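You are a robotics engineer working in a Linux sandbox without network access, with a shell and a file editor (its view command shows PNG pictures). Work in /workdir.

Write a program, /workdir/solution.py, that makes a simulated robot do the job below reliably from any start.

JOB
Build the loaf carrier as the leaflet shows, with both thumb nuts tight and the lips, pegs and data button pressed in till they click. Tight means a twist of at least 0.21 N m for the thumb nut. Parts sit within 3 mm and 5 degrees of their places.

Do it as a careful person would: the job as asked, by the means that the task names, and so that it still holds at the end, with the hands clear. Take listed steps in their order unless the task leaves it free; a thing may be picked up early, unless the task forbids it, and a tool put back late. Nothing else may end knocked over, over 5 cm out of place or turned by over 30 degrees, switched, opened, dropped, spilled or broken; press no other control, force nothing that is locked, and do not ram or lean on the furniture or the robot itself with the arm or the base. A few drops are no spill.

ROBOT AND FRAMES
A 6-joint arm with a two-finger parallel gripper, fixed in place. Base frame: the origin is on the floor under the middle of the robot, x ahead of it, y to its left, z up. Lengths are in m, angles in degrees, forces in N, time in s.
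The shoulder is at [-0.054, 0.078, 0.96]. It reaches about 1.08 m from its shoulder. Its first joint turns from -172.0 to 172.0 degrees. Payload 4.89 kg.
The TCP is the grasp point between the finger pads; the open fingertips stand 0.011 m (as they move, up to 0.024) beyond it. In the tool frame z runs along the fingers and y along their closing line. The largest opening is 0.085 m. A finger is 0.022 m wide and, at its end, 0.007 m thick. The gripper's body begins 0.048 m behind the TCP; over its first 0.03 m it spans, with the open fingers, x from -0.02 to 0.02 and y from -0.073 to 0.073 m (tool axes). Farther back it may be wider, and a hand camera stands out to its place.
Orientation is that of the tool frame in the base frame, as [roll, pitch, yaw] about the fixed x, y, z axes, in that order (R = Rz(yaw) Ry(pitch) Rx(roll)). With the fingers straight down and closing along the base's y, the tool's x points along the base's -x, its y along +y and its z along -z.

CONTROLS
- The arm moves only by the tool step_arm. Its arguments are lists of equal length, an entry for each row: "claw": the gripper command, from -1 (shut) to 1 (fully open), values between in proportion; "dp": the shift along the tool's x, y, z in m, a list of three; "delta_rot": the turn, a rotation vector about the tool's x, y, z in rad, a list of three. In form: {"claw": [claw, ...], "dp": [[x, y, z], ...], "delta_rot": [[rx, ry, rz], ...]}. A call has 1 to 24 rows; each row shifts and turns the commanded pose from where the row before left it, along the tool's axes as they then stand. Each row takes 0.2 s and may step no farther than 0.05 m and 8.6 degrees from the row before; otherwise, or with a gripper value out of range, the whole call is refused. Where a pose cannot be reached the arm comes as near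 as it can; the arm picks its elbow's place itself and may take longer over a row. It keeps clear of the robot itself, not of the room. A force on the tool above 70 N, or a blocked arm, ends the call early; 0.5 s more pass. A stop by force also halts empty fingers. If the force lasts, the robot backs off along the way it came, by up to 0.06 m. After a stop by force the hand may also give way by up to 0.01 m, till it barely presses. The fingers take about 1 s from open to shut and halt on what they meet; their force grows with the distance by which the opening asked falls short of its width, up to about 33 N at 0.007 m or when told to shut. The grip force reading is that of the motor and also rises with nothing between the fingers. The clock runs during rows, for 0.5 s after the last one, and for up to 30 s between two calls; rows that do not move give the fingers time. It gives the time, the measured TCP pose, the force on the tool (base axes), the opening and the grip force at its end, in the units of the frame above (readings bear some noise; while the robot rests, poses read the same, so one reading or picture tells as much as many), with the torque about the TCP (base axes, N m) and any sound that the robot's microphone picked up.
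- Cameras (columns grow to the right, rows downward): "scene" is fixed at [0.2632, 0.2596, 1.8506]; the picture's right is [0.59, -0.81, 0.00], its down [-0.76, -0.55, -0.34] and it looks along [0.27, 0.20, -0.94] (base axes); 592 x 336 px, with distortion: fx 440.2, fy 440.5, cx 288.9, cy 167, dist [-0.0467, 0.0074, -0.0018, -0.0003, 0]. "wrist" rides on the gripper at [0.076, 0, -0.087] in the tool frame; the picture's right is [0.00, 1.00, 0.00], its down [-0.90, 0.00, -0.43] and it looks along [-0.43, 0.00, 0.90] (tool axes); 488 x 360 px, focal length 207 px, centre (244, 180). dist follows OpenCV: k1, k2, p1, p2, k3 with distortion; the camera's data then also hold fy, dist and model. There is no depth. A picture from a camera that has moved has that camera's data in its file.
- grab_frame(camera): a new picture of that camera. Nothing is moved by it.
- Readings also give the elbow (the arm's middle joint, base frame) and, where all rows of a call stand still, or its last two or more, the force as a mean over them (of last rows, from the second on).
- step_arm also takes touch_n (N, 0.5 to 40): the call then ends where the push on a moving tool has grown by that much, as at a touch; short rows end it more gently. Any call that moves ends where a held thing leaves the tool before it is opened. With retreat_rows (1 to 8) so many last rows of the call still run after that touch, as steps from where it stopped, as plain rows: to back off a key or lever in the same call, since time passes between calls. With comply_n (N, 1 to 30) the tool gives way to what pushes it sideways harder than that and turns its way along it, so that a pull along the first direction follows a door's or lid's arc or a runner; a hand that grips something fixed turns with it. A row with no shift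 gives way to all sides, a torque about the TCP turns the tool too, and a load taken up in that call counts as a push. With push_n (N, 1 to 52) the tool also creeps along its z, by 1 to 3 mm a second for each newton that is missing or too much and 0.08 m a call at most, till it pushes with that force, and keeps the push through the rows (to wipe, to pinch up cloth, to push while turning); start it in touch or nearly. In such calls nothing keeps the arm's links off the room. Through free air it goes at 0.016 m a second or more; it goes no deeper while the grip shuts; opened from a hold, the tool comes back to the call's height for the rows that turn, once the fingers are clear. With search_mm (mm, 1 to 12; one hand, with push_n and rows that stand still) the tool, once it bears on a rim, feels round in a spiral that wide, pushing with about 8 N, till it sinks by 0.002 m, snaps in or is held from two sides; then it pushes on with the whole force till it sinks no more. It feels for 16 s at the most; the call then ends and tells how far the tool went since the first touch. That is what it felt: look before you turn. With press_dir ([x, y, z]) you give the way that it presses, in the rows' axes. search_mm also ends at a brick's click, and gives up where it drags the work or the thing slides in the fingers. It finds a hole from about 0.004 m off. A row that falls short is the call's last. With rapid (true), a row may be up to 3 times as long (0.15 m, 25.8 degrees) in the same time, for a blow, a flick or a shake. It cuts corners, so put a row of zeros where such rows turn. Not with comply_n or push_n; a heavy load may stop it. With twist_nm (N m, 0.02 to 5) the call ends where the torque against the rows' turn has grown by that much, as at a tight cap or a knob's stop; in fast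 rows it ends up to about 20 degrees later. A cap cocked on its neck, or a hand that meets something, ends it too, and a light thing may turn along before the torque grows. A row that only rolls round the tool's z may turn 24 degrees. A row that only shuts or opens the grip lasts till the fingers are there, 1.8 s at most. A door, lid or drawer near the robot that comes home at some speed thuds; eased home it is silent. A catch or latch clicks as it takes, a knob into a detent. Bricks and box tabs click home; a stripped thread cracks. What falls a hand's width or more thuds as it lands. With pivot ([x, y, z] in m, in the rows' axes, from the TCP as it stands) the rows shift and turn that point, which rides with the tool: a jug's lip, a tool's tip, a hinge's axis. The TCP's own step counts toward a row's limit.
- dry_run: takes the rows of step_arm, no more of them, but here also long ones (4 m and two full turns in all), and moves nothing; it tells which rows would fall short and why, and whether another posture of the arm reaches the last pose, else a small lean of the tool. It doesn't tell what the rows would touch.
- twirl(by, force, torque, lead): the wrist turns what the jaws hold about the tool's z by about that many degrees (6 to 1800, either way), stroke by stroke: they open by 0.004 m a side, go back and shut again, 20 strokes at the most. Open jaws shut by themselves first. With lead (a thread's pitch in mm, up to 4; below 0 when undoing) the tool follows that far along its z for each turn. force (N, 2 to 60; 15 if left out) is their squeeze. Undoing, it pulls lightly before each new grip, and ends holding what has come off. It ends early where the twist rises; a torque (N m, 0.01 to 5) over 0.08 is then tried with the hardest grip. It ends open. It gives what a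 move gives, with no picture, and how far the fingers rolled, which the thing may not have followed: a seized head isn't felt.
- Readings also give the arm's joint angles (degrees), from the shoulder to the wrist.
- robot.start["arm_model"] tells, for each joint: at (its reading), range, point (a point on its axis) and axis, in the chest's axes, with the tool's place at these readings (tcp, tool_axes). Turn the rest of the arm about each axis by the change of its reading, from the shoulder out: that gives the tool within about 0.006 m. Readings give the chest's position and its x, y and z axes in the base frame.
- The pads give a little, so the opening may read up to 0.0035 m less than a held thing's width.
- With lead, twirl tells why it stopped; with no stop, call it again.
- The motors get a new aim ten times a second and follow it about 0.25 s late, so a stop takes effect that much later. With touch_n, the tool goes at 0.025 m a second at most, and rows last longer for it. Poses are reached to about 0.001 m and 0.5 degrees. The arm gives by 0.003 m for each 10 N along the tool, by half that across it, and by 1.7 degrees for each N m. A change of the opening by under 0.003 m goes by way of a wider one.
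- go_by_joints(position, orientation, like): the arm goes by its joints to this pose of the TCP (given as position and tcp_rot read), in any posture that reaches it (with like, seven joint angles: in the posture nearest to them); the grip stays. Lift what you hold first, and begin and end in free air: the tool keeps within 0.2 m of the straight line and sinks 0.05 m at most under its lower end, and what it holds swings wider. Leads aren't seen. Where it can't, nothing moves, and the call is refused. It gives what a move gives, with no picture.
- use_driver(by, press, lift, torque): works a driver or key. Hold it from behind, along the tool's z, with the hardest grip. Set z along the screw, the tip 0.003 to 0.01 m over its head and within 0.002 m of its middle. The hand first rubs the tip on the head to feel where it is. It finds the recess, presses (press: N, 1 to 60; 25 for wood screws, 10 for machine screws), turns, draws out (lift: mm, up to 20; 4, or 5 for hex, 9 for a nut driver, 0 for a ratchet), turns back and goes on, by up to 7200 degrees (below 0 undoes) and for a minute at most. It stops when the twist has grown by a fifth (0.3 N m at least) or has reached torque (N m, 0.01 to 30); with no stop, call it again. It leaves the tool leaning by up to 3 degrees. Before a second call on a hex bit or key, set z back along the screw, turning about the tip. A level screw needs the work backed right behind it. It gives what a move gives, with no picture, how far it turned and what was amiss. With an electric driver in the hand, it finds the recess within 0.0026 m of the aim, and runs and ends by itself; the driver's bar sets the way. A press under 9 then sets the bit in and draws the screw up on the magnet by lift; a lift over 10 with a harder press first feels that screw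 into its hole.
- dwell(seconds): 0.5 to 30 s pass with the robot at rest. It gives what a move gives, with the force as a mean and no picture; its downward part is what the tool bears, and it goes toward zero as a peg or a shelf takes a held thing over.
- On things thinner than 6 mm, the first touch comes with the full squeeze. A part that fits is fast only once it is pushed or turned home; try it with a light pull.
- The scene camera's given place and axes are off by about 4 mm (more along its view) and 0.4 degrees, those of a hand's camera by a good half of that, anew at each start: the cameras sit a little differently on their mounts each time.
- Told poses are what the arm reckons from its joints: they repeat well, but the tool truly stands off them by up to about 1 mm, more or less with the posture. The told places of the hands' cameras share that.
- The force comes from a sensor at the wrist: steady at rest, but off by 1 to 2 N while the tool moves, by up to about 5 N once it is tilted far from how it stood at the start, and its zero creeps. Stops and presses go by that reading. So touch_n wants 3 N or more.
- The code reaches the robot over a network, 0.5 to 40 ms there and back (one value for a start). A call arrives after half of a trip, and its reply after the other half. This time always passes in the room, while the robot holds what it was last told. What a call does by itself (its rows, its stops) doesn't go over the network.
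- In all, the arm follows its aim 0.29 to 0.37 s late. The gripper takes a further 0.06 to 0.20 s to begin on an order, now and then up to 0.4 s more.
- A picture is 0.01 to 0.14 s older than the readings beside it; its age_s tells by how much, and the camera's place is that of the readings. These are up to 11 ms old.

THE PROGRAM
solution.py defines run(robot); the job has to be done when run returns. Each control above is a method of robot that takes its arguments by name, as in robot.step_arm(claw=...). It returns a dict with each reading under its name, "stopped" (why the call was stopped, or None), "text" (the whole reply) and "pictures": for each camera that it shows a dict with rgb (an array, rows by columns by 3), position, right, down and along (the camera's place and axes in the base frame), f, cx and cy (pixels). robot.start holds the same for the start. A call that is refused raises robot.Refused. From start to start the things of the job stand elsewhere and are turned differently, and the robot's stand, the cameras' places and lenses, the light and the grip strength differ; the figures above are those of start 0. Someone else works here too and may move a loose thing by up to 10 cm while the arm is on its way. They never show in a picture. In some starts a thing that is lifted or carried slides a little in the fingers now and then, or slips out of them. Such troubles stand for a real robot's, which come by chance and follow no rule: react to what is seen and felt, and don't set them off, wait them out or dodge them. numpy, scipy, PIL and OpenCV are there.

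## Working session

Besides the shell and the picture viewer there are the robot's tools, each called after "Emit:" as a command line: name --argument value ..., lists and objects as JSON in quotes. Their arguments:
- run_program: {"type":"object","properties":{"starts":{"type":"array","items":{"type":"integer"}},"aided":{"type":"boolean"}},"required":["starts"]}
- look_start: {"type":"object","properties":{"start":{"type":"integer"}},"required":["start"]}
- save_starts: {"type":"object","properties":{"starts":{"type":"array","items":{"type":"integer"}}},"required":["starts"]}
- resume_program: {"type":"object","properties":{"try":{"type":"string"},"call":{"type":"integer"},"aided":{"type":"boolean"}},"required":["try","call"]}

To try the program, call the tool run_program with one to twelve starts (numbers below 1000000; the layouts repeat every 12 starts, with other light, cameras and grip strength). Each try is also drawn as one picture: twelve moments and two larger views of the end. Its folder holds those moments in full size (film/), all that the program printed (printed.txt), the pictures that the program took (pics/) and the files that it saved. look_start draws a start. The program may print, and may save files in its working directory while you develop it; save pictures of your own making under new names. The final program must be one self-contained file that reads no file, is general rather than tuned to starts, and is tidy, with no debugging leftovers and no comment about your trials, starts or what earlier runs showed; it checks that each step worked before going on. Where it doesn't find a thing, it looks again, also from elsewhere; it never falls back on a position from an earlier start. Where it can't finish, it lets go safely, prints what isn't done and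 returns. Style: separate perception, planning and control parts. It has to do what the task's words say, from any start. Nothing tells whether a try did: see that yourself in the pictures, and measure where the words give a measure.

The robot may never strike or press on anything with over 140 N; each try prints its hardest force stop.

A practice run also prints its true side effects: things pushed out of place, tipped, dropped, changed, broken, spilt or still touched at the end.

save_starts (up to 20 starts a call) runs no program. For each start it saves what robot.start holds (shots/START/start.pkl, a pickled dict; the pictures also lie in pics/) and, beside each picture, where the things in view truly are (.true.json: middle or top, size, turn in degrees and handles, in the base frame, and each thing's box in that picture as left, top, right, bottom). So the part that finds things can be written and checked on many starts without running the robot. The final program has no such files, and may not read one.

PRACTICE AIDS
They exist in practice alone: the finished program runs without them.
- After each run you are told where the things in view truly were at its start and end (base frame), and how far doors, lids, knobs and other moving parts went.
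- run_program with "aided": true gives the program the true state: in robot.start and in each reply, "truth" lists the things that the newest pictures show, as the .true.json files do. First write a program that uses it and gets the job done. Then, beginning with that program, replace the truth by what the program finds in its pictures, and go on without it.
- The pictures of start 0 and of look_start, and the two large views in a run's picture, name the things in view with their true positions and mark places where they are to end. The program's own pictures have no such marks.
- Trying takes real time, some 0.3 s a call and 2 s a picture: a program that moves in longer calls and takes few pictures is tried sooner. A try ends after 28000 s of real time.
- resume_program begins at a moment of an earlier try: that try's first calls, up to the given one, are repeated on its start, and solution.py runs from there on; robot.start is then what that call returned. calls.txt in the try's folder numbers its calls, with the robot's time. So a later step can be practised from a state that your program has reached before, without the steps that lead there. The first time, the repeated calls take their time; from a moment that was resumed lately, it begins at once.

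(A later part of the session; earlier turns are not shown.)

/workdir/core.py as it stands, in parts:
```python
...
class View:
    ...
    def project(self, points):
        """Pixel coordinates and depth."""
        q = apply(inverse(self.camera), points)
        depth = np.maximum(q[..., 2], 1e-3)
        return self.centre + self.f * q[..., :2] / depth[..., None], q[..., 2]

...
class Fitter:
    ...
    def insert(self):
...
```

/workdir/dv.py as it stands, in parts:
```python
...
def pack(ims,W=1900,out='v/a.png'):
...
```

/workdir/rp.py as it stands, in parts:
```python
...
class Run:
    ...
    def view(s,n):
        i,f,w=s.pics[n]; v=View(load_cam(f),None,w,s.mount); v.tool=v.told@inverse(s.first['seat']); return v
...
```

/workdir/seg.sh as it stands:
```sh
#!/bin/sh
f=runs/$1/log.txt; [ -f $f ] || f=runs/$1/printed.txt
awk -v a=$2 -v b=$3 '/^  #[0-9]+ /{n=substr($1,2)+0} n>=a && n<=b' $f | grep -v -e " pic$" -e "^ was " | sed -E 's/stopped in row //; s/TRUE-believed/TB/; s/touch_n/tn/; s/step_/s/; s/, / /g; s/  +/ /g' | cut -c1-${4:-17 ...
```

```bash
cd /workdir && ./seg.sh 028_start114 125 200 175 | grep -v "^ height None" | head -120
```

```text
 track lip [821.9 -99.8 788. ] [ -90. 0. -180.] m0.89 TB [0.1 0.8 0. ] yaw -1.0 tilt 90
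== t248 #125 CARRY lip [821.9 -99.8 788. ] [ -90. 0. -180.] m0.89 -> floor cost 2.7 lean 25 open 30
 #126 t254 s23 [ 822.8 -169.6 815.7] [-179.8 -65.0 90.0] F[-2.7 2.5 2.4] T[-0.49 -0.16 -0.42] w30.5 
 track lip [ 822.9 -100.8 788. ] [90. -0. -0.7] m0.81 TB [-0.8 1.8 0. ] yaw -1.0 tilt 90
 #128 t255 s2 [ 822.9 -160.2 811.2] [-179.7 -64.9 89.5] F[-2.2 1.8 2.4] T[-0.44 -0.12 -0.38] w30.5 
 #129 t257 s7 tn=8 [ 822.8 -129.5 796.7] [-179.7 -65.0 89.4] F[-2.6 2.0 2.1] T[-0.41 -0.14 -0.41] w30.5 
 #130 t258 s1 [ 822.8 -129.5 796.7] [-179.8 -65.0 89.5] F[-2.7 2.0 2.3] T[-0.41 -0.17 -0.43] w14.0 
 #131 t260 s6 [ 823.1 -129.7 814.8] [-179.7 -65.0 89.4] F[-2.4 1.8 1.3] T[-0.34 -0.13 -0.42] w14.0 
 hand slid=False lip(hand) [ 4.9 -0.1 31. ] [-154.8 -0. 90.1] m0.72 TB [-0.6 1.5 0. ] yaw 5.0 tilt 90
 #133 t266 s24 [694.5 285. 817.6] [-179.8 25.3 91.5] F[-0.7 -0.2 0.4] T[0.08 -0.12 0.05] w14.0 
 #134 t268 s2 [694.5 284.9 817.5] [-179.8 25.3 91.5] F[-0.8 -0.3 0.0] T[0.07 -0.12 0.06] w14.0 
 hand slid=False lip(hand) [ 4.9 -0.1 31.1] [-154.8 -0. 90.1] m0.75 TB [-0.6 -0.5 -0.6] yaw 91.0 tilt 179
 floor 0.75 floor [750.8 405.8 756.3] [ 0. -0. 1.] m0.00 TB [-0.8 0.2 0.2] yaw -89.0 tilt 0
 #136 t270 s4 tn=7 [695.4 285. 802.6] [-179.8 25.3 91.5] F[-0.2 -1.2 -0.6] T[0.14 -0.03 0.01] w14.0 
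 #137 t271 s2 [695.4 284.9 802.6] [-179.8 25.2 91.5] F[-0.5 -1.1 -0.5] T[0.13 -0.07 0.04] w14.0 
 #138 t272 s2 [695.5 284.9 802.5] [-179.8 25.2 91.0] F[-0.6 -0.6 -0.7] T[0.06 -0.1 0.04] w14.0 
 lined [0.5 0.7 0. ] 0.25
 #139 t274 s11 tn=7 [695.5 285.7 787.5] [-179.8 25.2 91.0] F[-0.5 -1.3 0.7] T[0.21 -0.07 0.02] w14.0 11: touch 
 left 1.0
 #140 t276 s5 tn=15 [695.6 285.7 787.5] [-179.8 25.1 91.0] F[-1.1 -1.1 1.3] T[0.21 -0.12 0.05] w14.0 5: touch 
 left 1.0
 #141 t278 s7 tn=25 [695.4 285.7 787.3] [179.7 25.1 90.9] F[-0.8 -1.0 3.6] T[0.11 -0.09 0.02] w14.0 7: touch 
 left 0.8
 #142 t281 s8 tn=33 [695.5 285.8 787.2] [179.5 25.2 90.8] F[-8.8 -3.4 33.5] T[0.06 0.12 0.0] w14.0 
 left 0.7
 #143 t282 s6 [695.8 285.1 816.9] [179.8 25.1 90.9] F[-0.1 -1.1 -1.1] T[0.1 -0.03 0.0] w14.0 
Setback: the lip does not click.
 #144 t284 s3 [695.9 285.1 817. ] [179.8 25.1 90.9] F[-0.6 -1.1 -1.0] T[0.1 -0.09 0.03] w14.0 
== t284 #144 REVIEW [696. 277. 756.]
== t284 #144 LOCATE_FLOOR
 #145 t288 s16 [ 766. 404.8 1000.1] [179.9 5.8 -179.1] F[-0.8 -0.3 -0.2] T[0.03 -0.15 0.0] w14.0 
 #147 t291 s9 [738.3 284.6 942.9] [179.9 18.9 -178.6] F[-1.0 -1.0 -0.4] T[0.11 -0.16 0.03] w14.0 
 #149 t294 s11 [733.8 524.2 943.1] [179.9 18.8 -178.6] F[-1.0 -1.2 0.3] T[0.13 -0.15 0.04] w14.0 
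 floor 0.79 floor [750.1 405.8 756.4] [ 0. -0. 1.1] m0.00 TB [-0. 0.2 0.1] yaw -89.0 tilt 0
 #151 t299 s14 [717.2 212.3 961.5] [180.0 -6.1 108.6] F[-1.2 -0.1 -0.3] T[0.02 -0.17 -0.03] w14.0 
 #153 t302 s11 [678.6 283.6 862.3] [-179.9 41.8 153.7] F[-0.3 -2.1 0.1] T[0.19 -0.06 0.15] w14.0 
 #155 t305 s8 [741.3 274.1 862.9] [-180.0 6.0 178.8] F[-1.0 -0.3 0.3] T[0.02 -0.16 -0.01] w14.0 
 #157 t308 s13 [699.2 294.5 870.3] [179.9 19.0 -101.4] F[-0.9 0.0 0.8] T[-0.05 -0.13 -0.07] w14.0 
 found 
 #159 t316 s24 [696.4 285.6 831.5] [179.9 25.5 91.2] F[-0.2 -1.1 -0.1] T[0.17 -0.02 0.02] w14.0 
 #160 t318 s3 [696.4 285.4 817.9] [-179.9 25.4 91.2] F[-0.7 -1.3 0.0] T[0.21 -0.12 0.05] w14.0 
 hand slid=False lip(hand) [ 5.2 -0.1 31. ] [-154.8 -0. 90.1] m0.81 TB [-1.1 -1.1 -0.6] yaw 91.0 tilt 180
 floor 0.79 floor [750.6 405.9 756.4] [ 0. -0. 1.1] m0.00 TB [-0.6 0.1 0.1] yaw -89.0 tilt 0
 #162 t320 s4 tn=7 [696.2 285.5 802.7] [180.0 25.4 91.2] F[-0.8 -1.6 0.3] T[0.25 -0.12 0.07] w14.0 
 #163 t321 s2 [696.2 285.5 802.7] [180.0 25.4 91.2] F[-0.7 -1.1 0.2] T[0.19 -0.1 0.06] w14.0 
 lined [-0.3 -0.1 -0.1] 0.21
 #164 t323 s11 tn=7 [695.5 285.5 787.6] [-179.9 25.3 91.2] F[-1.3 -1.2 1.0] T[0.22 -0.05 0.01] w14.0 10: touch 
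 left 1.0
 #165 t325 s5 tn=15 [695.5 285.6 787.6] [-179.9 25.3 91.2] F[-1.3 -1.2 0.8] T[0.23 -0.07 -0.01] w14.0 5: touch 
 left 1.0
 #166 t327 s7 tn=25 [695.7 285.6 787.6] [-179.8 25.3 91.2] F[-4.1 -1.4 3.3] T[0.21 0.02 -0.05] w14.0 7: touch 
 left 1.0
 #167 t329 s8 tn=33 [695.7 285.8 787.4] [180.0 25.7 91.1] F[-12.9 -6.2 33.8] T[0.07 0.16 -0.09] w14.0 
 left 0.8
 #168 t332 s1 [695.5 285.8 787.5] [180.0 25.7 91.1] F[-0.2 -1.0 0.4] T[0.17 -0.05 0.0] w22.0 
 #169 t334 s6 [696. 304.4 812.6] [179.9 25.2 91.0] F[-0.4 -1.5 0.0] T[0.21 -0.08 0.01] w22.0 
 floor 0.79 floor [750.7 405.9 756.4] [ 0. -0. 1.1] m0.00 TB [-0.7 0.1 0.1] yaw -89.0 tilt 0
 height 0.6 lip [696.2 276.8 756.4] [ 0. -0. 1.1] m0.86 TB [-0.2 0.2 0.6] yaw 91.0 tilt 180
== t334 #170 PRESS lip [696.2 276.8 756.4] [ 0. -0. 1.1] m0.86
 #171 t339 s19 [697.1 275.6 818.8] [179.6 0.3 -156.5] F[-0.8 -0.2 1.1] T[0.04 -0.13 0.02] w0.0 
 #172 t342 s13 tn=38 [697.1 277. 796.8] [-179.7 0.2 -156.5] F[-6.9 -3.4 33.9] T[0.01 0.13 0.02] w0.0 
 #173 t344 s9 [696.6 277.2 844.3] [-179.9 0.0 -156.6] F[-1.0 -0.4 0.4] T[0.07 -0.17 -0.01] w0.0 
 floor 0.80 floor [750.1 406.1 756.4] [ 0. -0. 1.1] m0.00 TB [-0.1 -0.1 0.1] yaw -89.0 tilt 0
 height 1.2 lip [695.5 277.1 756.4] [ 0. -0. 1.1] m0.86 TB [ 0.5 -0.1 0.6] yaw 91.0 tilt 180
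== t344 #174 CARRY lip [695.5 277.1 757.6] [ 0. -0. 1.1] m0.86 -> floor cost 0.3 lean 0 open 30
 #175 t348 s15 [696.2 277.2 829.9] [-180.0 0.0 -88.8] F[-0.6 -0.5 0.5] T[0.08 -0.08 0.03] w30.0 
 track lip [695. 276.1 757.6] [ -0. 0. -178.6] m0.82 TB [ 1. 0.9 -0.6] yaw 91.0 tilt 180
 #177 t350 s2 [695.4 276.4 818.6] [-180.0 0.0 -88.8] F[-1.2 -0.3 1.0] T[0.05 -0.2 0.02] w30.0 
 #178 t352 s7 tn=8 [695.8 276.5 784.3] [-180.0 0.0 -88.8] F[-0.7 -0.9 0.7] T[0.14 -0.14 0.02] w30.0 
 #179 t353 s1 [695.7 276.5 784.3] [-180.0 0.0 -88.5] F[-0.8 -0.5 0.8] T[0.07 -0.05 0.0] w14.0 
 #180 t355 s6 [695.8 276.7 802.4] [-180.0 0.0 -88.4] F[-1.1 -0.5 -0.3] T[0.05 -0.18 0.0] w14.0 
 hand slid=False lip(hand) [-0.3 0.1 26.9] [-179.5 0. 90. ] m0.84 TB [ 0.5 0.9 -0.8] yaw 92.0 tilt 180
 #182 t356 s3 [695.5 276.7 813.6] [-179.9 0.5 -88.9] F[-1.0 -0.2 -0.5] T[0.02 -0.15 0.0] w14.0 
 hand slid=False lip(hand) [-0.3 0.1 26.9] [-179.5 0. 89.9] m0.79 TB [-0.4 0.6 -0. ] yaw 91.0 tilt 179
 floor 0.80 floor [749.9 405.5 756.4] [ 0. -0. 1.1] m0.00 TB [0.1 0.5 0.1] yaw -89.0 tilt 0
 #184 t358 s4 tn=7 [695.3 276.7 799. ] [-179.9 0.5 -88.9] F[-1.1 0.1 0.8] T[0.0 -0.17 0.03] w14.0 
 #185 t359 s2 [695.3 276.7 799. ] [-179.9 0.5 -88.9] F[-0.9 -0.3 0.7] T[0.07 -0.15 0.03] w14.0 
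 #186 t360 s2 [695.4 275.7 798.8] [-179.9 0.5 -88.9] F[-0.8 -0.1 0.5] T[0.01 -0.12 0.0] w14.0 
 lined [-0. 0.2 0.5] 0.13
 #187 t363 s11 tn=7 [695.8 276.2 784.5] [-179.9 0.4 -88.9] F[-1.2 -0.1 1.8] T[-0.05 -0.17 0.01] w14.0 11: touch 
 left 1.2
 #188 t365 s5 tn=15 [695.8 276.4 784.2] [-179.9 0.0 -88.9] F[-0.8 -0.4 1.6] T[0.07 -0.09 0.02] w14.0 5: touch 
 left 0.9
 #189 t367 s7 tn=25 [695.8 276.2 784.4] [-179.9 0.3 -88.9] F[-1.1 -0.7 2.5] T[-0.01 -0.17 0.01] w14.0 7: touch 
 left 1.1
 #190 t370 s8 tn=33 [695.9 276.4 784.2] [-179.9 0.0 -88.9] F[-2.0 -0.6 3.9] T[0.06 -0.16 0.01] w14.0 8: touch 
 left 0.9
 #191 t371 s4 [695.6 275.9 813.5] [-179.8 0.5 -89.0] F[-1.0 0.0 0.1] T[0.0 -0.18 -0.01] w14.0 
Setback: the lip does not click.
 #192 t372 s3 [695.5 275.9 813.3] [-179.9 0.5 -89.0] F[-0.6 -0.1 0.0] T[0.01 -0.13 -0.01] w14.0 
== t372 #192 REVIEW [695. 276. 756.]
== t372 #192 LOCATE_FLOOR
 #193 t376 s16 [766.2 406.6 999.9] [179.9 6.0 -178.8] F[-1.5 -0.6 -0.1] T[0.07 -0.23 0.0] w14.0 
 #195 t379 s9 [738.7 285.8 943. ] [179.8 19.0 -178.9] F[-1.0 -0.4 0.6] T[0.01 -0.13 0.01] w14.0 
 #197 t382 s11 [733.9 525.2 942.7] [179.8 19.0 -178.9] F[-0.4 -0.7 0.3] T[0.08 -0.06 0.02] w14.0 
 floor 0.79 floor [750. 405.7 756.5] [ 0. -0. 1.] m0.00 TB [0.1 0.3 0. ] yaw -89.0 tilt 0
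 #199 t387 s13 [741.4 228.2 961.1] [-180.0 -6.0 133.5] F[-1.5 -0.1 0.6] T[0.02 -0.24 0.0] w14.0 
```

```bash
cd /workdir && cat > /tmp/t.py <<'EOF'
import sys; sys.path.insert(0,'/workdir')
from rp import *
R=Run('028_start114'); ims=[]
ns=[n for n in R.pics if 165<n<178][:1]+[n for n in R.pics if 174<n<178]+[n for n in R.pics if 236<n<270][:0]
for n,p in [(ns[0],(696,277,772)),(ns[1],(696,277,772))]+[(n,(852,442,756)) for n in R.pics if 75<n<79]+[(n,(696,277,772)) for n in R.pics if 198<n<208]:
    v=R.view(n); c=v.project(np.array(p)/1000)[0].astype(int)
    im=np.pad(v.rgb[:,:,::-1],((100,100),(100,100),(0,0)))[c[1]+30:c[1]+170,c[0]+10:c[0]+190]
    ims.append(cv2.resize(im,None,fx=3.5,fy=3.5,interpolation=cv2.INTER_CUBIC))
pack(ims,W=1920)
EOF
python3 /tmp/t.py
```

```text
(no output)
```

View /workdir/v/a.png

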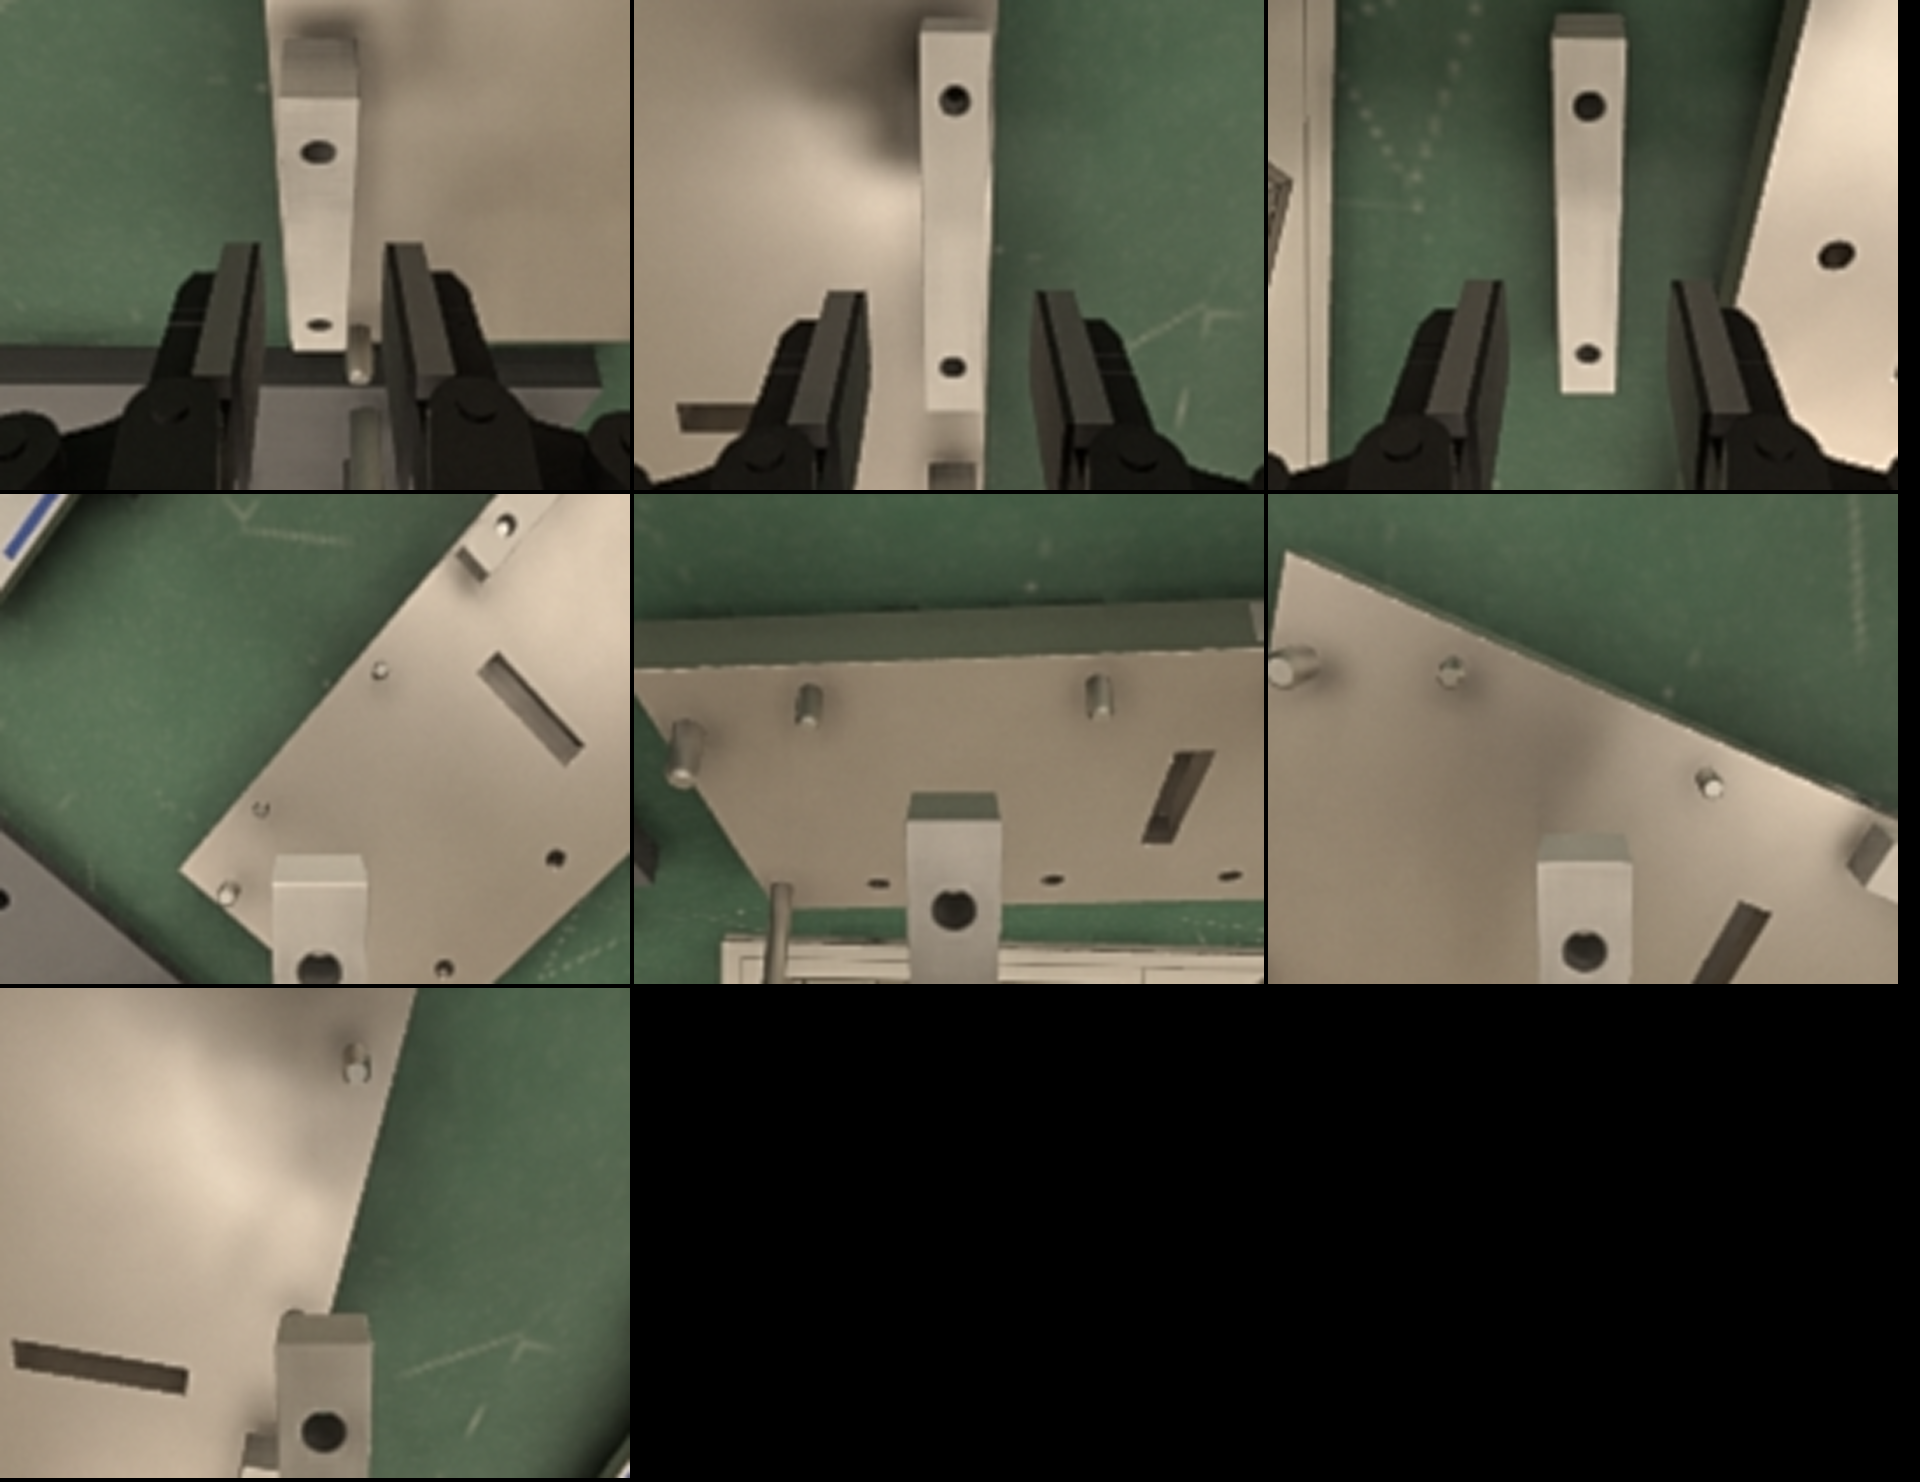

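```bash
cd /workdir && for s in 116 118; do echo "#### $s"; grep "Setback\|== \|found\|Stopping" runs/028_start$s/log.txt | grep -v "LOCATE_FLOOR\|REVIEW\|^ found *$" | tr -s ' ' | cut -c1-140  ; done | head -150
```

```text
#### 116
 found lip [513.4 541.3 739.3] [-0. 0. -8.3] m0.85 | lip [396.9 596.6 739.1] [-0. 0. 16.3] m0.84 | lip [841.2 280.8 751.8] [ 179.9 -66.2 -17
== t118 #43 CARRY lip [396.9 596.6 739.1] [-0. 0. 16.3] m0.84 -> floor cost 2.0 lean 0 open 24
== t151 #59 CARRY lip [513.4 541.3 739.3] [-0. 0. -8.3] m0.85 -> floor cost 0.2 lean 0 open 30
== t174 #75 CARRY lip [846. 298.9 747.4] [ 7.5 -90. 0. ] m0.35 -> bench cost 6.2 lean 90 open 32
Setback: the lip does not look as expected.
== t202 #85 CARRY lip [863.3 264.4 748.2] [ 14.5 -90. 0. ] m0.43 -> bench cost 6.2 lean 90 open 32
Setback: the lip is out of reach or blocked.
== t238 #99 CARRY lip [880.4 201.3 747.1] [ 16.1 -90. 0. ] m0.36 -> bench cost 6.3 lean 90 open 32
Setback: the lip does not look as expected.
== t269 #110 CARRY lip [883.8 226.7 747.7] [ 9.5 -90. 0. ] m0.41 -> bench cost 6.2 lean 90 open 32
Setback: the lip is not between the fingers.
== t306 #125 RAKE lip [885.4 252.9 746. ] [ 5.5 -90. 0. ] m0.47 by [-96. -9. 0.] force 0
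Setback: the lip could not be taken where it lay.
 found lip [1034.2 210.2 747. ] [ 86.7 -90. 0. ] m0.48 (16.6s)
== t388 #148 SEARCH
 found lip [518.4 366.2 739.7] [-0. 0. 21.5] m0.82 (9.0s)
== t477 #189 CARRY nut [525.3 334. 755.5] [ 0. 2.5 157.1] m0.53 -> bench cost 0.1 lean 0 open 48
== DROPPED nut [796. 247. 790.] 17 19
Setback: a part has slipped in the fingers.
 found nut [795.4 247.3 738.6] [-0. -0. -2.1] m0.78
== t531 #216 CARRY lip [518.1 366.2 739.5] [-0. 0. 21.5] m0.88 -> floor cost 0.3 lean 0 open 30
== t555 #232 PULL [-38. -34. 0.]
== t581 #246 PULL [-15. -4. 0.]
== t606 #260 CARRY divider [489.2 779.8 755.9] [ 0. -0. -0.3] m0.78 -> floor cost 0.1 lean 0 open 26
== t633 #276 CARRY divider [488.7 859.6 755.9] [ 0. -0. 0.4] m0.77 -> floor cost 1.1 lean 45 open 26
== t668 #296 CARRY end plate [658.8 779.9 743.9] [ 0. -0. 0.3] m0.00 -> floor cost 0.9 lean 45 open 32
== DROPPED end plate [ 637. 276. 1019.] 19 21
Setback: a part has slipped in the fingers.
 found end plate [583.3 800.2 763.9] [ 90. 0. -89.5] m0.51 | peg [479.4 256.5 749.9] [-64.3 90. 0. ] m0.57 (5.4s)
== t756 #337 SEARCH
 found end plate [593.1 318.7 792.4] [-112. -8.2 78.6] m0.89 (13.8s)
== t852 #379 CARRY end plate [658.6 859.6 743.9] [ 0. -0. 0.4] m0.00 -> plate rack cost 8.6 lean 55 open 48
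Setback: a part has slipped in the fingers.
 found (40.0s)
== t902 #396 SEARCH
 found end plate [879.3 643.3 747.2] [64.7 -1.9 95.9] m0.39 (41.3s)
== t1036 #437 CARRY end plate [593. 318.9 792.3] [-112. -8.2 78.6] m0.89 -> bench cost 7.6 lean 90 open 85
Setback: a part has slipped in the fingers.
 found end plate [887.3 -80.4 746.8] [-90. 0. 71.] m0.93 (2.4s)
== t1105 #456 CARRY end plate [887.3 -80.4 746.8] [-90. 0. 71.] m0.93 -> bench cost 8.4 lean 90 open 85
== t1140 #472 CARRY end plate [893.6 -31.1 805.9] [ 75.7 90. -103.9] m0.79 -> floor cost 0.9 lean 35 open 32
Setback: the end plate could not be taken where it lay.
Setback: the end plate could not be taken where it lay.
Setback: the end plate could not be taken where it lay.
Setback: the end plate could not be taken where it lay.
Setback: the end plate could not be taken where it lay.
Setback: the end plate could not be taken where it lay.
Setback: the end plate could not be taken where it lay.
Setback: the end plate could not be taken where it lay.
Setback: the end plate could not be taken where it lay.
Stopping: skip the end plate could not be mounted
#### 118
 found lip [482.6 406.4 740. ] [ -0. 0. -41.8] m0.83 | lip [364.9 139.1 739.8] [ 0. 0. 18.4] m0.72 | lip [358.3 612.8 739.7] [ 0. 0. -4.9] m
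== t106 #43 CARRY lip [364.9 139.1 739.8] [ 0. 0. 18.4] m0.72 -> floor cost 3.3 lean 0 open 30
== t135 #60 CARRY lip [482.6 406.4 740. ] [ -0. 0. -41.8] m0.83 -> floor cost 0.1 lean 0 open 30
== t159 #76 CARRY lip [358.3 612.8 739.7] [ 0. 0. -4.9] m0.71 -> floor cost 3.2 lean 0 open 20
== t184 #92 CARRY divider [440.2 730.1 756. ] [ 0. -0. 0.1] m0.71 -> floor cost 0.1 lean 0 open 26
== DROPPED divider [621. 382. 912.] 10 12
Setback: a part has slipped in the fingers.
 found divider [562.4 495.6 777.2] [90. 0. 5.5] m0.73 (3.0s)
== t243 #124 CARRY divider [562.5 495.1 777.2] [90. 0. 5.6] m0.73 -> floor cost 6.6 lean 45 open 85
Setback: the divider does not go in.
Setback: the divider does not go in.
Setback: the divider does not go in.
Setback: the divider is not seen as it was put.
== t466 #222 CARRY divider [439.9 810.1 755.9] [ 0. 0. -0.] m0.68 -> floor cost 0.4 lean 7 open 26
== t500 #240 CARRY divider [781.6 -23.9 744.1] [ 90. 0. -135.2] m0.73 -> bench cost 9.5 lean 70 open 85
== t529 #256 CARRY divider [779.4 -24.5 750.9] [ 0. 0. -0.] m0.70 -> floor cost 0.1 lean 0 open 26
== t560 #273 CARRY end plate [610.1 730.2 744. ] [ 0. -0. 0.2] m0.00 -> floor cost 0.3 lean 15 open 32
== DROPPED end plate [ 601. 662. 1061.] 5 7
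Setback: a part has slipped in the fingers.
 found end plate [611.9 730. 744. ] [ 0. 0. -0.] m0.74
== t616 #305 CARRY end plate [609.8 730.7 743.8] [ 0. 0. -0.1] m0.82 -> floor cost 0.3 lean 15 open 32
== t654 #323 CARRY end plate [610.1 810.1 744. ] [-0. -0. 0.1] m0.00 -> floor cost 1.1 lean 45 open 32
== t690 #341 CARRY rod [565. 22.3 756. ] [-0. -0. -0.1] m0.67 -> floor cost 0.0 lean 0 open 28
== DROPPED rod [ 608. 238. 1033.] 8 10
Setback: a part has slipped in the fingers.
 found rod [624.8 138.5 755.9] [-0. 0. 0.] m0.59 | peg [546.9 189.4 749.9] [-100.9 -90. 0. ] m0.57 (3.6s)
== t777 #381 CARRY rod [565.1 80.2 756. ] [-0. -0. -0.1] m0.66 -> floor cost 0.0 lean 0 open 28
== t809 #397 CARRY rod [565.3 138.2 756. ] [-0. 0. -0.1] m0.64 -> floor cost 0.0 lean 0 open 28
Setback: the rod does not look as expected.
 found rod [ 460.5 -198.4 746. ] [ 0.3 90. 0. ] m0.54 (1.6s)
== t852 #416 CARRY rod [624.9 22.3 756. ] [ 0. -0. -0.1] m0.65 -> floor cost 0.0 lean 0 open 28
== t880 #432 CARRY rod [625.4 80. 755.9] [ 0. -0. -0.1] m0.52 -> floor cost 0.0 lean 0 open 28
== t907 #448 CARRY rod [625.2 138.2 755.9] [ 0. -0. 0.] m0.53 -> floor cost 0.0 lean 0 open 28
== t933 #464 CARRY peg [546.7 189.5 749.9] [ 1.6 -90. -102.9] m0.49 -> bench cost 8.9 lean 90 open 30
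== DROPPED peg [619. 133. 869.] 7 9
Setback: a part has slipped in the fingers.
 found (2.6s)
== t967 #482 CARRY rod [564.7 174.4 745.9] [-0.8 90. 23.8] m0.55 -> rod rack cost 14.4 lean 45 open 18
== t1024 #505 CARRY rod [565.4 137.4 755.9] [0. 0. 0.] m0.66 -> floor cost 0.1 lean 0 open 28
== t1050 #521 CARRY rod [ 540.9 -245.2 746. ] [ 0.1 90. 0. ] m0.34 -> rod rack cost 8.4 lean 55 open 28
Setback: the rod does not look as expected.
 found peg [623. 180.5 768. ] [-180. 0. -180.] m0.61
== t1091 #540 CARRY rod [ 538.4 -246. 746. ] [ 0. 90. 0.] m0.34 -> rod rack cost 8.4 lean 55 open 28
Setback: the rod is not between the fingers.
== t1118 #555 SEARCH
 found rod [552. 141.6 761.9] [145.5 90. 0. ] m0.59 (4.6s)
== t1207 #597 CARRY rod [551.9 141.7 762. ] [ 0.1 90. -146.3] m0.56 -> rod rack cost 8.3 lean 70 open 28
Setback: the rod cannot be put down as it is held.
Setback: the rod has been put down unsteadily.
== t1257 #619 CARRY rod [696.9 -20.8 746. ] [ 8.5 90. 0. ] m0.59 -> rod rack cost 8.2 lean 70 open 28
Setback: the rod is not seen as it was put.
== t1303 #647 CARRY rod [609.5 38.9 761.9] [-164.1 90. 0. ] m0.53 -> rod rack cost 8.4 lean 55 open 28
== t1334 #663 CARRY rod [564.3 23.2 755.9] [ -0. -0. -30.] m0.55 -> floor cost 0.1 lean 0 open 28
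== t1359 #679 INSPECT_CARRIER
== t1402 #702 CARRY rail [405.5 425.9 752.1] [-0. 0. -0.] m0.88 -> floor cost 0.2 lean 0 open 56
== t1435 #726 CARRY nut [459.1 265.3 740.2] [-0. -0. -0.3] m0.62 -> floor cost 0.1 lean 0 open 48
== DROPPED nut [606. 534. 942.] 8 10
Setback: a part has slipped in the fingers.
 found nut [ 963.5 -185.6 761.8] [180. 80.4 153. ] m0.44 (2.1s)
== t1502 #759 SEARCH
 found (6.6s)
 found (5.0s)
 found (6.4s)
Stopping: skip a nut is nowhere to be seen
== t1716 #860 CARRY button [463.6 208.3 747.5] [ 0. -0. -0.] m0.79 -> floor cost 0.0 lean 0 open 40
== DROPPED button [673. 435. 936.] 11 13
Setback: a part has slipped in the fingers.
 found button [662.8 422.1 888. ] [ 0. 0. -3.] m0.72
== t1785 #892 CARRY button [662.7 422.1 888. ] [ 0. 0. -3.] m0.75 -> floor cost 0.0 lean 0 open 40
== t1810 #909 CARRY peg [627.4 -74.9 746.9] [-0. 0. -0.] m0.70 -> floor cost 0.0 lean 0 open 36
```

```bash
cd /workdir && ./seg.sh 028_start118 597 640 165 | grep -v "^ height\|^ track\|reconsid" | head -70; ./seg.sh 028_start114 493 520 165 | grep -v "^ height\|reconsid" | head -50;  ./seg.sh 028_start116 379 388 165;  ./seg.sh 028_start116 437 448 165
```

```text
== t1207 #597 CARRY rod [551.9 141.7 762. ] [ 0.1 90. -146.3] m0.56 -> rod rack cost 8.3 lean 70 open 28
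 #598 t1213 s10 [557.5 145.2 827.2] [-179.8 -20.2 -146.1] F[1.2 0.3 0.0] T[-0.01 0.15 0.01] w28.3 
 #600 t1214 s2 [553.5 142.2 816.8] [-179.8 -20.2 -145.1] F[1.3 0.6 -0.4] T[-0.04 0.16 0.02] w28.3 
 #601 t1216 s7 tn=8 [544.2 135.9 784.8] [-179.8 -20.2 -145.1] F[1.5 0.8 0.1] T[-0.07 0.16 0.0] w28.3 
 #602 t1218 s1 [544.1 135.9 784.7] [-179.8 -20.2 -145.1] F[1.3 0.9 -0.1] T[-0.09 0.15 0.03] w12.0 
 #603 t1220 s6 [543.8 135.7 802.3] [-179.8 -20.1 -145.1] F[1.0 0.8 -0.7] T[-0.07 0.08 0.0] w12.0 
 hand slid=False rod(hand) [91.9 -0.2 59.2] [180. -69.6 180. ] m0.37 TB [-0.7 1.3 -0. ] yaw -56.0 tilt 90
 #605 t1225 s19 [542.6 86.9 893.9] [-179.5 69.4 165.5] F[1.1 0.0 0.1] T[-0.02 0.1 -0.05] w12.0 
 hand slid=True rod(hand) [96.2 0.1 34.4] [-178.3 -89.3 178.4] m0.32 TB [ 5.4 -0.2 -0.6] yaw -161.0 tilt 179 (1.9s)
Setback: the rod cannot be put down as it is held.
 #607 t1228 s3 [542.6 86.9 893.8] [-179.5 69.4 165.6] F[0.9 -0.2 0.5] T[0.01 0.14 -0.02] w12.0 
 #608 t1234 s13 [801. -41.5 912.5] [-179.7 69.6 177.0] F[0.0 0.3 -0.2] T[-0.06 0.02 -0.06] w12.0 
 #609 t1238 s24 tn=4 [800.9 -41.6 857.3] [-179.9 69.7 176.9] F[1.2 0.4 1.7] T[-0.07 -0.03 -0.04] w11.6 17: touch 
 #610 t1239 s1 [800.8 -41.5 857.2] [-179.8 69.7 176.9] F[0.5 0.3 0.2] T[-0.08 0.02 -0.06] w19.9 
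 #611 t1241 s6 [758.8 -39.2 872.9] [-179.8 69.7 176.9] F[1.0 0.1 0.1] T[-0.06 0.04 -0.06] w19.9 heard=thud
Setback: the rod has been put down unsteadily.
== t1241 #611 REVIEW [819. -43. 810.]
 #612 t1246 s19 [ 839.3 -106.6 981.6] [-179.8 -6.1 107.0] F[0.9 -0.1 -0.5] T[0.03 0.11 0.04] w85.1 
 #614 t1249 s13 [803. -33.1 882.4] [179.9 41.7 151.8] F[0.4 -0.2 -0.1] T[-0.04 0.0 -0.02] w85.1 
 #616 t1253 s11 [864.4 -45.2 882.6] [179.9 6.1 176.9] F[0.2 0.3 0.1] T[-0.02 0.03 0.01] w85.1 
 #618 t1257 s18 [829.5 -0.2 883.9] [179.8 7.0 -103.2] F[0.5 0.1 0.3] T[-0.01 0.06 0.02] w85.1 
 found 
== t1257 #619 CARRY rod [696.9 -20.8 746. ] [ 8.5 90. 0. ] m0.59 -> rod rack cost 8.2 lean 70 open 28
 #620 t1263 s14 [691.6 -19.8 811. ] [179.8 19.7 171.7] F[0.5 -0.1 0.5] T[0.02 0.09 0.01] w27.6 
 #622 t1264 s2 [695.5 -20.6 801. ] [179.8 19.7 172.2] F[0.5 -0.2 -0.2] T[0.02 0.04 0.01] w27.6 
 #623 t1266 s7 tn=8 [706.7 -22.7 768.7] [179.8 19.7 172.2] F[0.0 -0.3 0.0] T[0.03 -0.02 0.01] w27.6 
 #624 t1268 s1 [706.7 -22.7 768.6] [179.8 19.7 172.2] F[-0.2 0.0 -0.3] T[-0.02 -0.04 0.0] w12.0 
 #625 t1270 s6 [706.9 -22.6 786.5] [179.8 19.7 172.2] F[0.3 -0.4 -1.0] T[0.03 0.02 0.0] w12.0 
 hand slid=True rod(hand) [-58.5 0. 101.1] [-180. 42.2 -180. ] m0.51 TB [10. -1.4 25.7] yaw -98.0 tilt 90
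 #627 t1274 s15 [588.6 15.5 901.5] [179.9 -42.5 165.4] F[1.8 1.4 0.2] T[-0.09 0.1 0.23] w12.0 
 hand slid=True rod(hand) [-44.3 0. 122.2] [-180. 30. -180.] m0.45 TB [ 38. -10.6 9.9] yaw -131.0 tilt 152
 #629 t1277 s4 [587. 15.6 915.2] [-179.9 -30.1 165.3] F[1.2 1.0 -0.8] T[-0.07 0.13 0.11] w12.0 
 hand slid=True rod(hand) [-25.4 0.1 135. ] [-180. 19.5 -180. ] m0.38 TB [ 46.5 -12.5 21.2] yaw -128.0 tilt 140
 #631 t1279 s4 [585.1 16.3 923.1] [-180.0 -19.7 165.3] F[0.7 0.3 -0.8] T[-0.01 0.1 0.07] w12.0 
 hand slid=False rod(hand) [-25.4 0.2 134.9] [-180. 19.5 -180. ] m0.57 TB [ 42.4 -11.6 29.1] yaw -124.0 tilt 130
 #633 t1281 s4 tn=7 [585.2 15.9 907.9] [-180.0 -19.7 165.3] F[0.8 0.9 -0.2] T[-0.08 0.11 0.07] w12.0 
 #634 t1283 s2 [585.3 15.9 907.9] [-180.0 -19.7 165.3] F[0.9 1.0 0.0] T[-0.1 0.11 0.08] w12.0 
 #635 t1284 s2 [585.8 17. 907.8] [-180.0 -19.7 165.3] F[1.0 0.5 -0.3] T[-0.04 0.13 0.07] w12.0 
 lined [-0.6 -0.1 -0.2] 0.33
 #636 t1286 s8 tn=4 [585.6 17.1 891.5] [-180.0 -19.7 165.3] F[0.9 0.8 -0.4] T[-0.06 0.12 0.07] w12.0 
 left -0.1
 #637 t1287 s1 [585.6 17. 891.6] [-180.0 -19.7 164.8] F[0.7 0.5 0.2] T[-0.03 0.05 0.06] w19.9 heard=thud
 #638 t1289 s6 [599.8 12.9 933.9] [-180.0 -19.7 164.8] F[0.9 0.2 -0.8] T[0.02 0.13 0.05] w19.9 
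Setback: the rod is not seen as it was put.
== t1289 #639 REVIEW [563. 22. 814.]
 #640 t1292 s7 [611.9 -22.6 980.6] [-179.9 -6.0 137.9] F[0.6 0.6 -0.9] T[-0.05 0.06 0.02] w85.1 
 track rod [651.1 560.2 762.6] [ 90. 60. 103.5] m0.29 TB [ 5.5 -12.7 0.4] yaw -51.0 tilt 90
 found 
== t949 #493 CARRY rod [668.4 523. 762.6] [-39.8 90. 0. ] m0.63 -> rod rack cost 14.0 lean 70 open 28
 #494 t960 s17 [667.8 515.6 826.6] [179.9 20.0 -125.0] F[-1.6 -0.7 1.5] T[0.01 -0.19 -0.05] w28.0 
 track rod [758.1 596.6 762.6] [ -0.7 -90. 39.4] m0.65 TB [0.2 0.7 0.4] yaw -51.0 tilt 90
 #496 t962 s2 [669.6 519.2 817. ] [179.9 20.1 -126.1] F[-1.8 -0.4 1.1] T[-0.01 -0.22 -0.07] w28.0 
 #497 t964 s7 tn=8 [675.9 529.4 784.6] [179.9 20.1 -126.1] F[-2.0 -1.0 1.4] T[0.07 -0.24 -0.06] w28.0 
 #498 t965 s1 [678.5 526.8 785.2] [-179.6 20.2 -127.3] F[2.0 -6.9 1.5] T[0.04 -0.44 -0.65] w14.0 
 #499 t967 s6 [677.7 527.7 802. ] [-179.6 20.1 -126.9] F[2.0 -3.3 0.6] T[-0.06 -0.35 -0.41] w13.2 
 hand slid=True rod(hand) [-72.2 0. 83.3] [-180. 51.5 180. ] m0.30 TB [10.7 -1. 3.4] yaw -28.0 tilt 79
 #501 t973 s24 [ 720.3 1.9 1026.8] [-179.9 -51.5 105.1] F[-3.0 1.1 1.5] T[-0.32 -0.3 -0.33] w12.0 
 #502 t975 s7 [720.5 2. 893.9] [-180.0 -51.4 105.2] F[-2.7 1.1 1.4] T[-0.31 -0.29 -0.29] w12.0 
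 hand slid=True rod(hand) [-39.4 -0.7 119.6] [ 179.9 27.1 -179.9] m0.49 TB [ 1.1 -16.8 -3.4] yaw -103.0 tilt 7
 #504 t982 s20 [734.3 17.3 909.6] [179.9 -27.1 165.2] F[-1.8 -0.1 0.1] T[0.05 -0.25 -0.01] w12.0 
 hand slid=True rod(hand) [-66.9 -0.6 124.2] [ 179.9 38.9 -179.9] m0.47 TB [ 4.8 -4.3 22.4] yaw -44.0 tilt 18
 #506 t984 s5 [737.9 8.7 924. ] [179.7 -38.9 150.4] F[-1.8 0.8 0.0] T[-0.07 -0.19 -0.05] w12.0 
 hand slid=True rod(hand) [-65.9 -0.5 136.8] [ 179.9 35.3 -179.9] m0.58 TB [12.4 -9.7 29.7] yaw -58.0 tilt 7
 #508 t986 s4 [740.2 15.6 934.5] [179.7 -35.4 165.4] F[-1.9 0.0 -0.3] T[0.04 -0.21 -0.05] w12.0 
 hand slid=True rod(hand) [-67.5 0. 144.1] [ 180. 34.3 -180. ] m0.72 TB [14.8 -7.2 36.8] yaw -43.0 tilt 10
Setback: the rod keeps moving in the fingers.
 #510 t988 s3 [740.1 15.5 934.5] [179.7 -35.4 165.3] F[-1.7 0.5 -0.3] T[0.0 -0.19 0.0] w12.0 
 #511 t989 s3 [739.9 15. 944.3] [-179.9 -34.3 165.1] F[-1.3 0.0 -0.7] T[0.06 -0.11 -0.03] w12.0 
 hand slid=False rod(hand) [-67.5 0.7 144. ] [-179.9 34.4 180. ] m0.73 TB [13.2 -6.6 37.5] yaw -43.0 tilt 11
 #513 t991 s4 tn=7 [739.5 14. 929.2] [-179.9 -34.4 165.1] F[-1.9 0.6 0.1] T[-0.04 -0.22 0.02] w12.0 
 #514 t992 s2 [739.5 14. 929.4] [-179.9 -34.3 165.1] F[-1.7 0.4 0.3] T[-0.01 -0.23 0.01] w12.0 
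 #515 t993 s2 [739.8 15. 929.4] [-179.9 -34.4 165.1] F[-1.9 0.5 0.1] T[-0.03 -0.24 0.02] w12.0 
 lined [ 0. -0. -0.5] 0.10
 #516 t995 s8 tn=4 [739.8 14.8 913.2] [-179.9 -34.4 165.1] F[-2.0 0.2 0.4] T[0.0 -0.27 0.0] w12.0 
 left 0.3
 #517 t997 s1 [739.9 14.9 913.1] [-179.9 -34.4 165.1] F[-1.7 0.2 0.5] T[0.01 -0.2 0.0] w19.5 
 #518 t998 s6 [763.8 8.3 950.3] [-179.9 -34.4 165.1] F[-1.4 0.6 -0.3] T[-0.01 -0.11 0.01] w19.5 
 track rod [714.2 21.9 755.9] [ -0. -0. -14.9] m0.23 TB [ 0.8 58.1 0.1] yaw -90.0 tilt 0
Setback: the rod is not seen as it was put.
== t998 #519 REVIEW [714. 22. 814.]
 #520 t1001 s9 [762.3 -24.1 982. ] [-180.0 -5.8 136.9] F[-1.3 -0.6 0.4] T[0.09 -0.2 -0.02] w85.3 
 track end plate [593. 318.9 792.3] [-112. -8.2 78.6] m0.89 TB [0.1 0.4 1.2] yaw -173.0 tilt 112
 reconsidered True end plate [593. 318.9 792.3] [-112. -8.2 78.6] m0.89 TB [0.1 0.4 1.2] yaw -173.0 tilt 112
== t852 #379 CARRY end plate [658.6 859.6 743.9] [ 0. -0. 0.4] m0.00 -> plate rack cost 8.6 lean 55 open 48
 #380 t880 s23 [613.3 843.1 871.9] [-179.8 55.0 -159.6] F[-1.0 -0.9 0.0] T[0.07 -0.09 0.03] w48.0 
 track end plate [656.2 858.6 743.8] [ 0. -0. 0.7] m0.56 TB [3.8 1.4 0.2] yaw -90.0 tilt 0
 #382 t881 s1 [619.2 844.5 865.2] [-179.7 54.9 -159.0] F[-1.2 -0.4 -0.2] T[0.03 -0.12 -0.03] w48.0 
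 #383 t883 s7 tn=8 [645.5 854.8 845.8] [-179.8 54.9 -159.1] F[-1.4 -0.4 -0.2] T[0.03 -0.16 -0.03] w48.0 
 #384 t885 s1 [645.1 854.5 845.9] [179.7 55.0 -160.4] F[-1.4 1.5 0.7] T[0.22 -0.08 -0.48] w26.0 
 #385 t887 s6 [645.9 854.9 864.3] [-179.8 54.8 -159.0] F[-1.2 -0.7 -3.3] T[0.06 -0.11 -0.01] w16.0 
 hand slid=True end plate(hand) [77.7 -0. 68.1] [-180. -57. 180.] m0.69 TB [2.4 0.9 0. ] yaw -69.0 tilt 4
 #387 t890 s11 [493.2 819.6 892.9] [179.9 57.3 179.7] F[0.5 -0.1 5.5] T[0.07 -0.15 0.07] w0.0 
Setback: a part has slipped in the fingers.
 #388 t891 s3 [493.2 819.6 892.9] [179.9 57.3 179.7] F[0.5 0.0 5.7] T[0.06 -0.14 0.04] w0.0 
== t891 #388 REVIEW [493. 820. 893.]
 track end plate [877.9 640.3 747.2] [64.7 -1.9 94.7] m0.36 TB [-459.2 178.3 42.1] yaw -83.0 tilt 0
 reconsidered True end plate [877.9 640.3 747.2] [64.7 -1.9 94.7] m0.36 TB [-459.2 178.3 42.1] yaw -83.0 tilt 0 (8.9s)
== t1036 #437 CARRY end plate [593. 318.9 792.3] [-112. -8.2 78.6] m0.89 -> bench cost 7.6 lean 90 open 85
 #438 t1072 s24 [526.5 264.7 835.8] [-154.2 31.1 -90.9] F[-1.0 -0.6 -0.2] T[0.08 -0.15 -0.04] w85.3 
 #439 t1073 s4 [526.6 264.6 814.7] [-154.3 31.1 -91.0] F[-1.5 -0.3 -0.1] T[0.04 -0.21 -0.08] w85.3 
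 track end plate [593.1 319.5 792.4] [-112. -8.2 78.5] m0.87 TB [ 0. -0.3 1.1] yaw -173.0 tilt 112
 #441 t1075 s2 [531.3 270.5 806.6] [-154.3 31.1 -91.0] F[-1.6 -0.7 -0.1] T[0.08 -0.21 -0.07] w85.3 
 #442 t1077 s7 tn=8 [546.7 286.1 780. ] [-154.3 31.1 -91.0] F[-1.6 -0.6 -0.3] T[0.09 -0.21 -0.07] w85.3 
 #443 t1079 s1 [546.8 286.1 780.1] [-154.2 31.0 -91.0] F[-1.4 -0.8 -0.3] T[0.1 -0.21 -0.06] w76.0 
 #444 t1081 s6 [546.4 285.6 798.1] [-154.1 31.0 -90.9] F[-1.1 -0.4 -3.4] T[-0.06 -0.19 -0.09] w76.0 
 hand slid=False end plate(hand) [-37.3 -37.9 26.2] [ 90. -24.8 179.9] m0.86 TB [ 0.7 -1.3 0.9] yaw -173.0 tilt 112
 #446 t1087 s24 [855. -24.4 989.6] [-178.7 -65.2 -91.4] F[1.4 0.3 4.5] T[0.42 0.04 -0.21] w0.0 22: the held thing left the tool; the commanded pose is now the measur
Setback: a part has slipped in the fingers.
 #447 t1088 s3 [855.4 -24.9 987.1] [-180.0 -65.1 -90.4] F[2.1 -0.5 1.0] T[0.14 0.06 -0.24] w0.0 
== t1088 #447 REVIEW [855. -24. 990.]
 #448 t1094 s24 [876.4 -87.2 982. ] [-179.8 -6.0 108.4] F[-0.2 -0.1 -0.1] T[0.02 -0.05 -0.01] w85.3 
```

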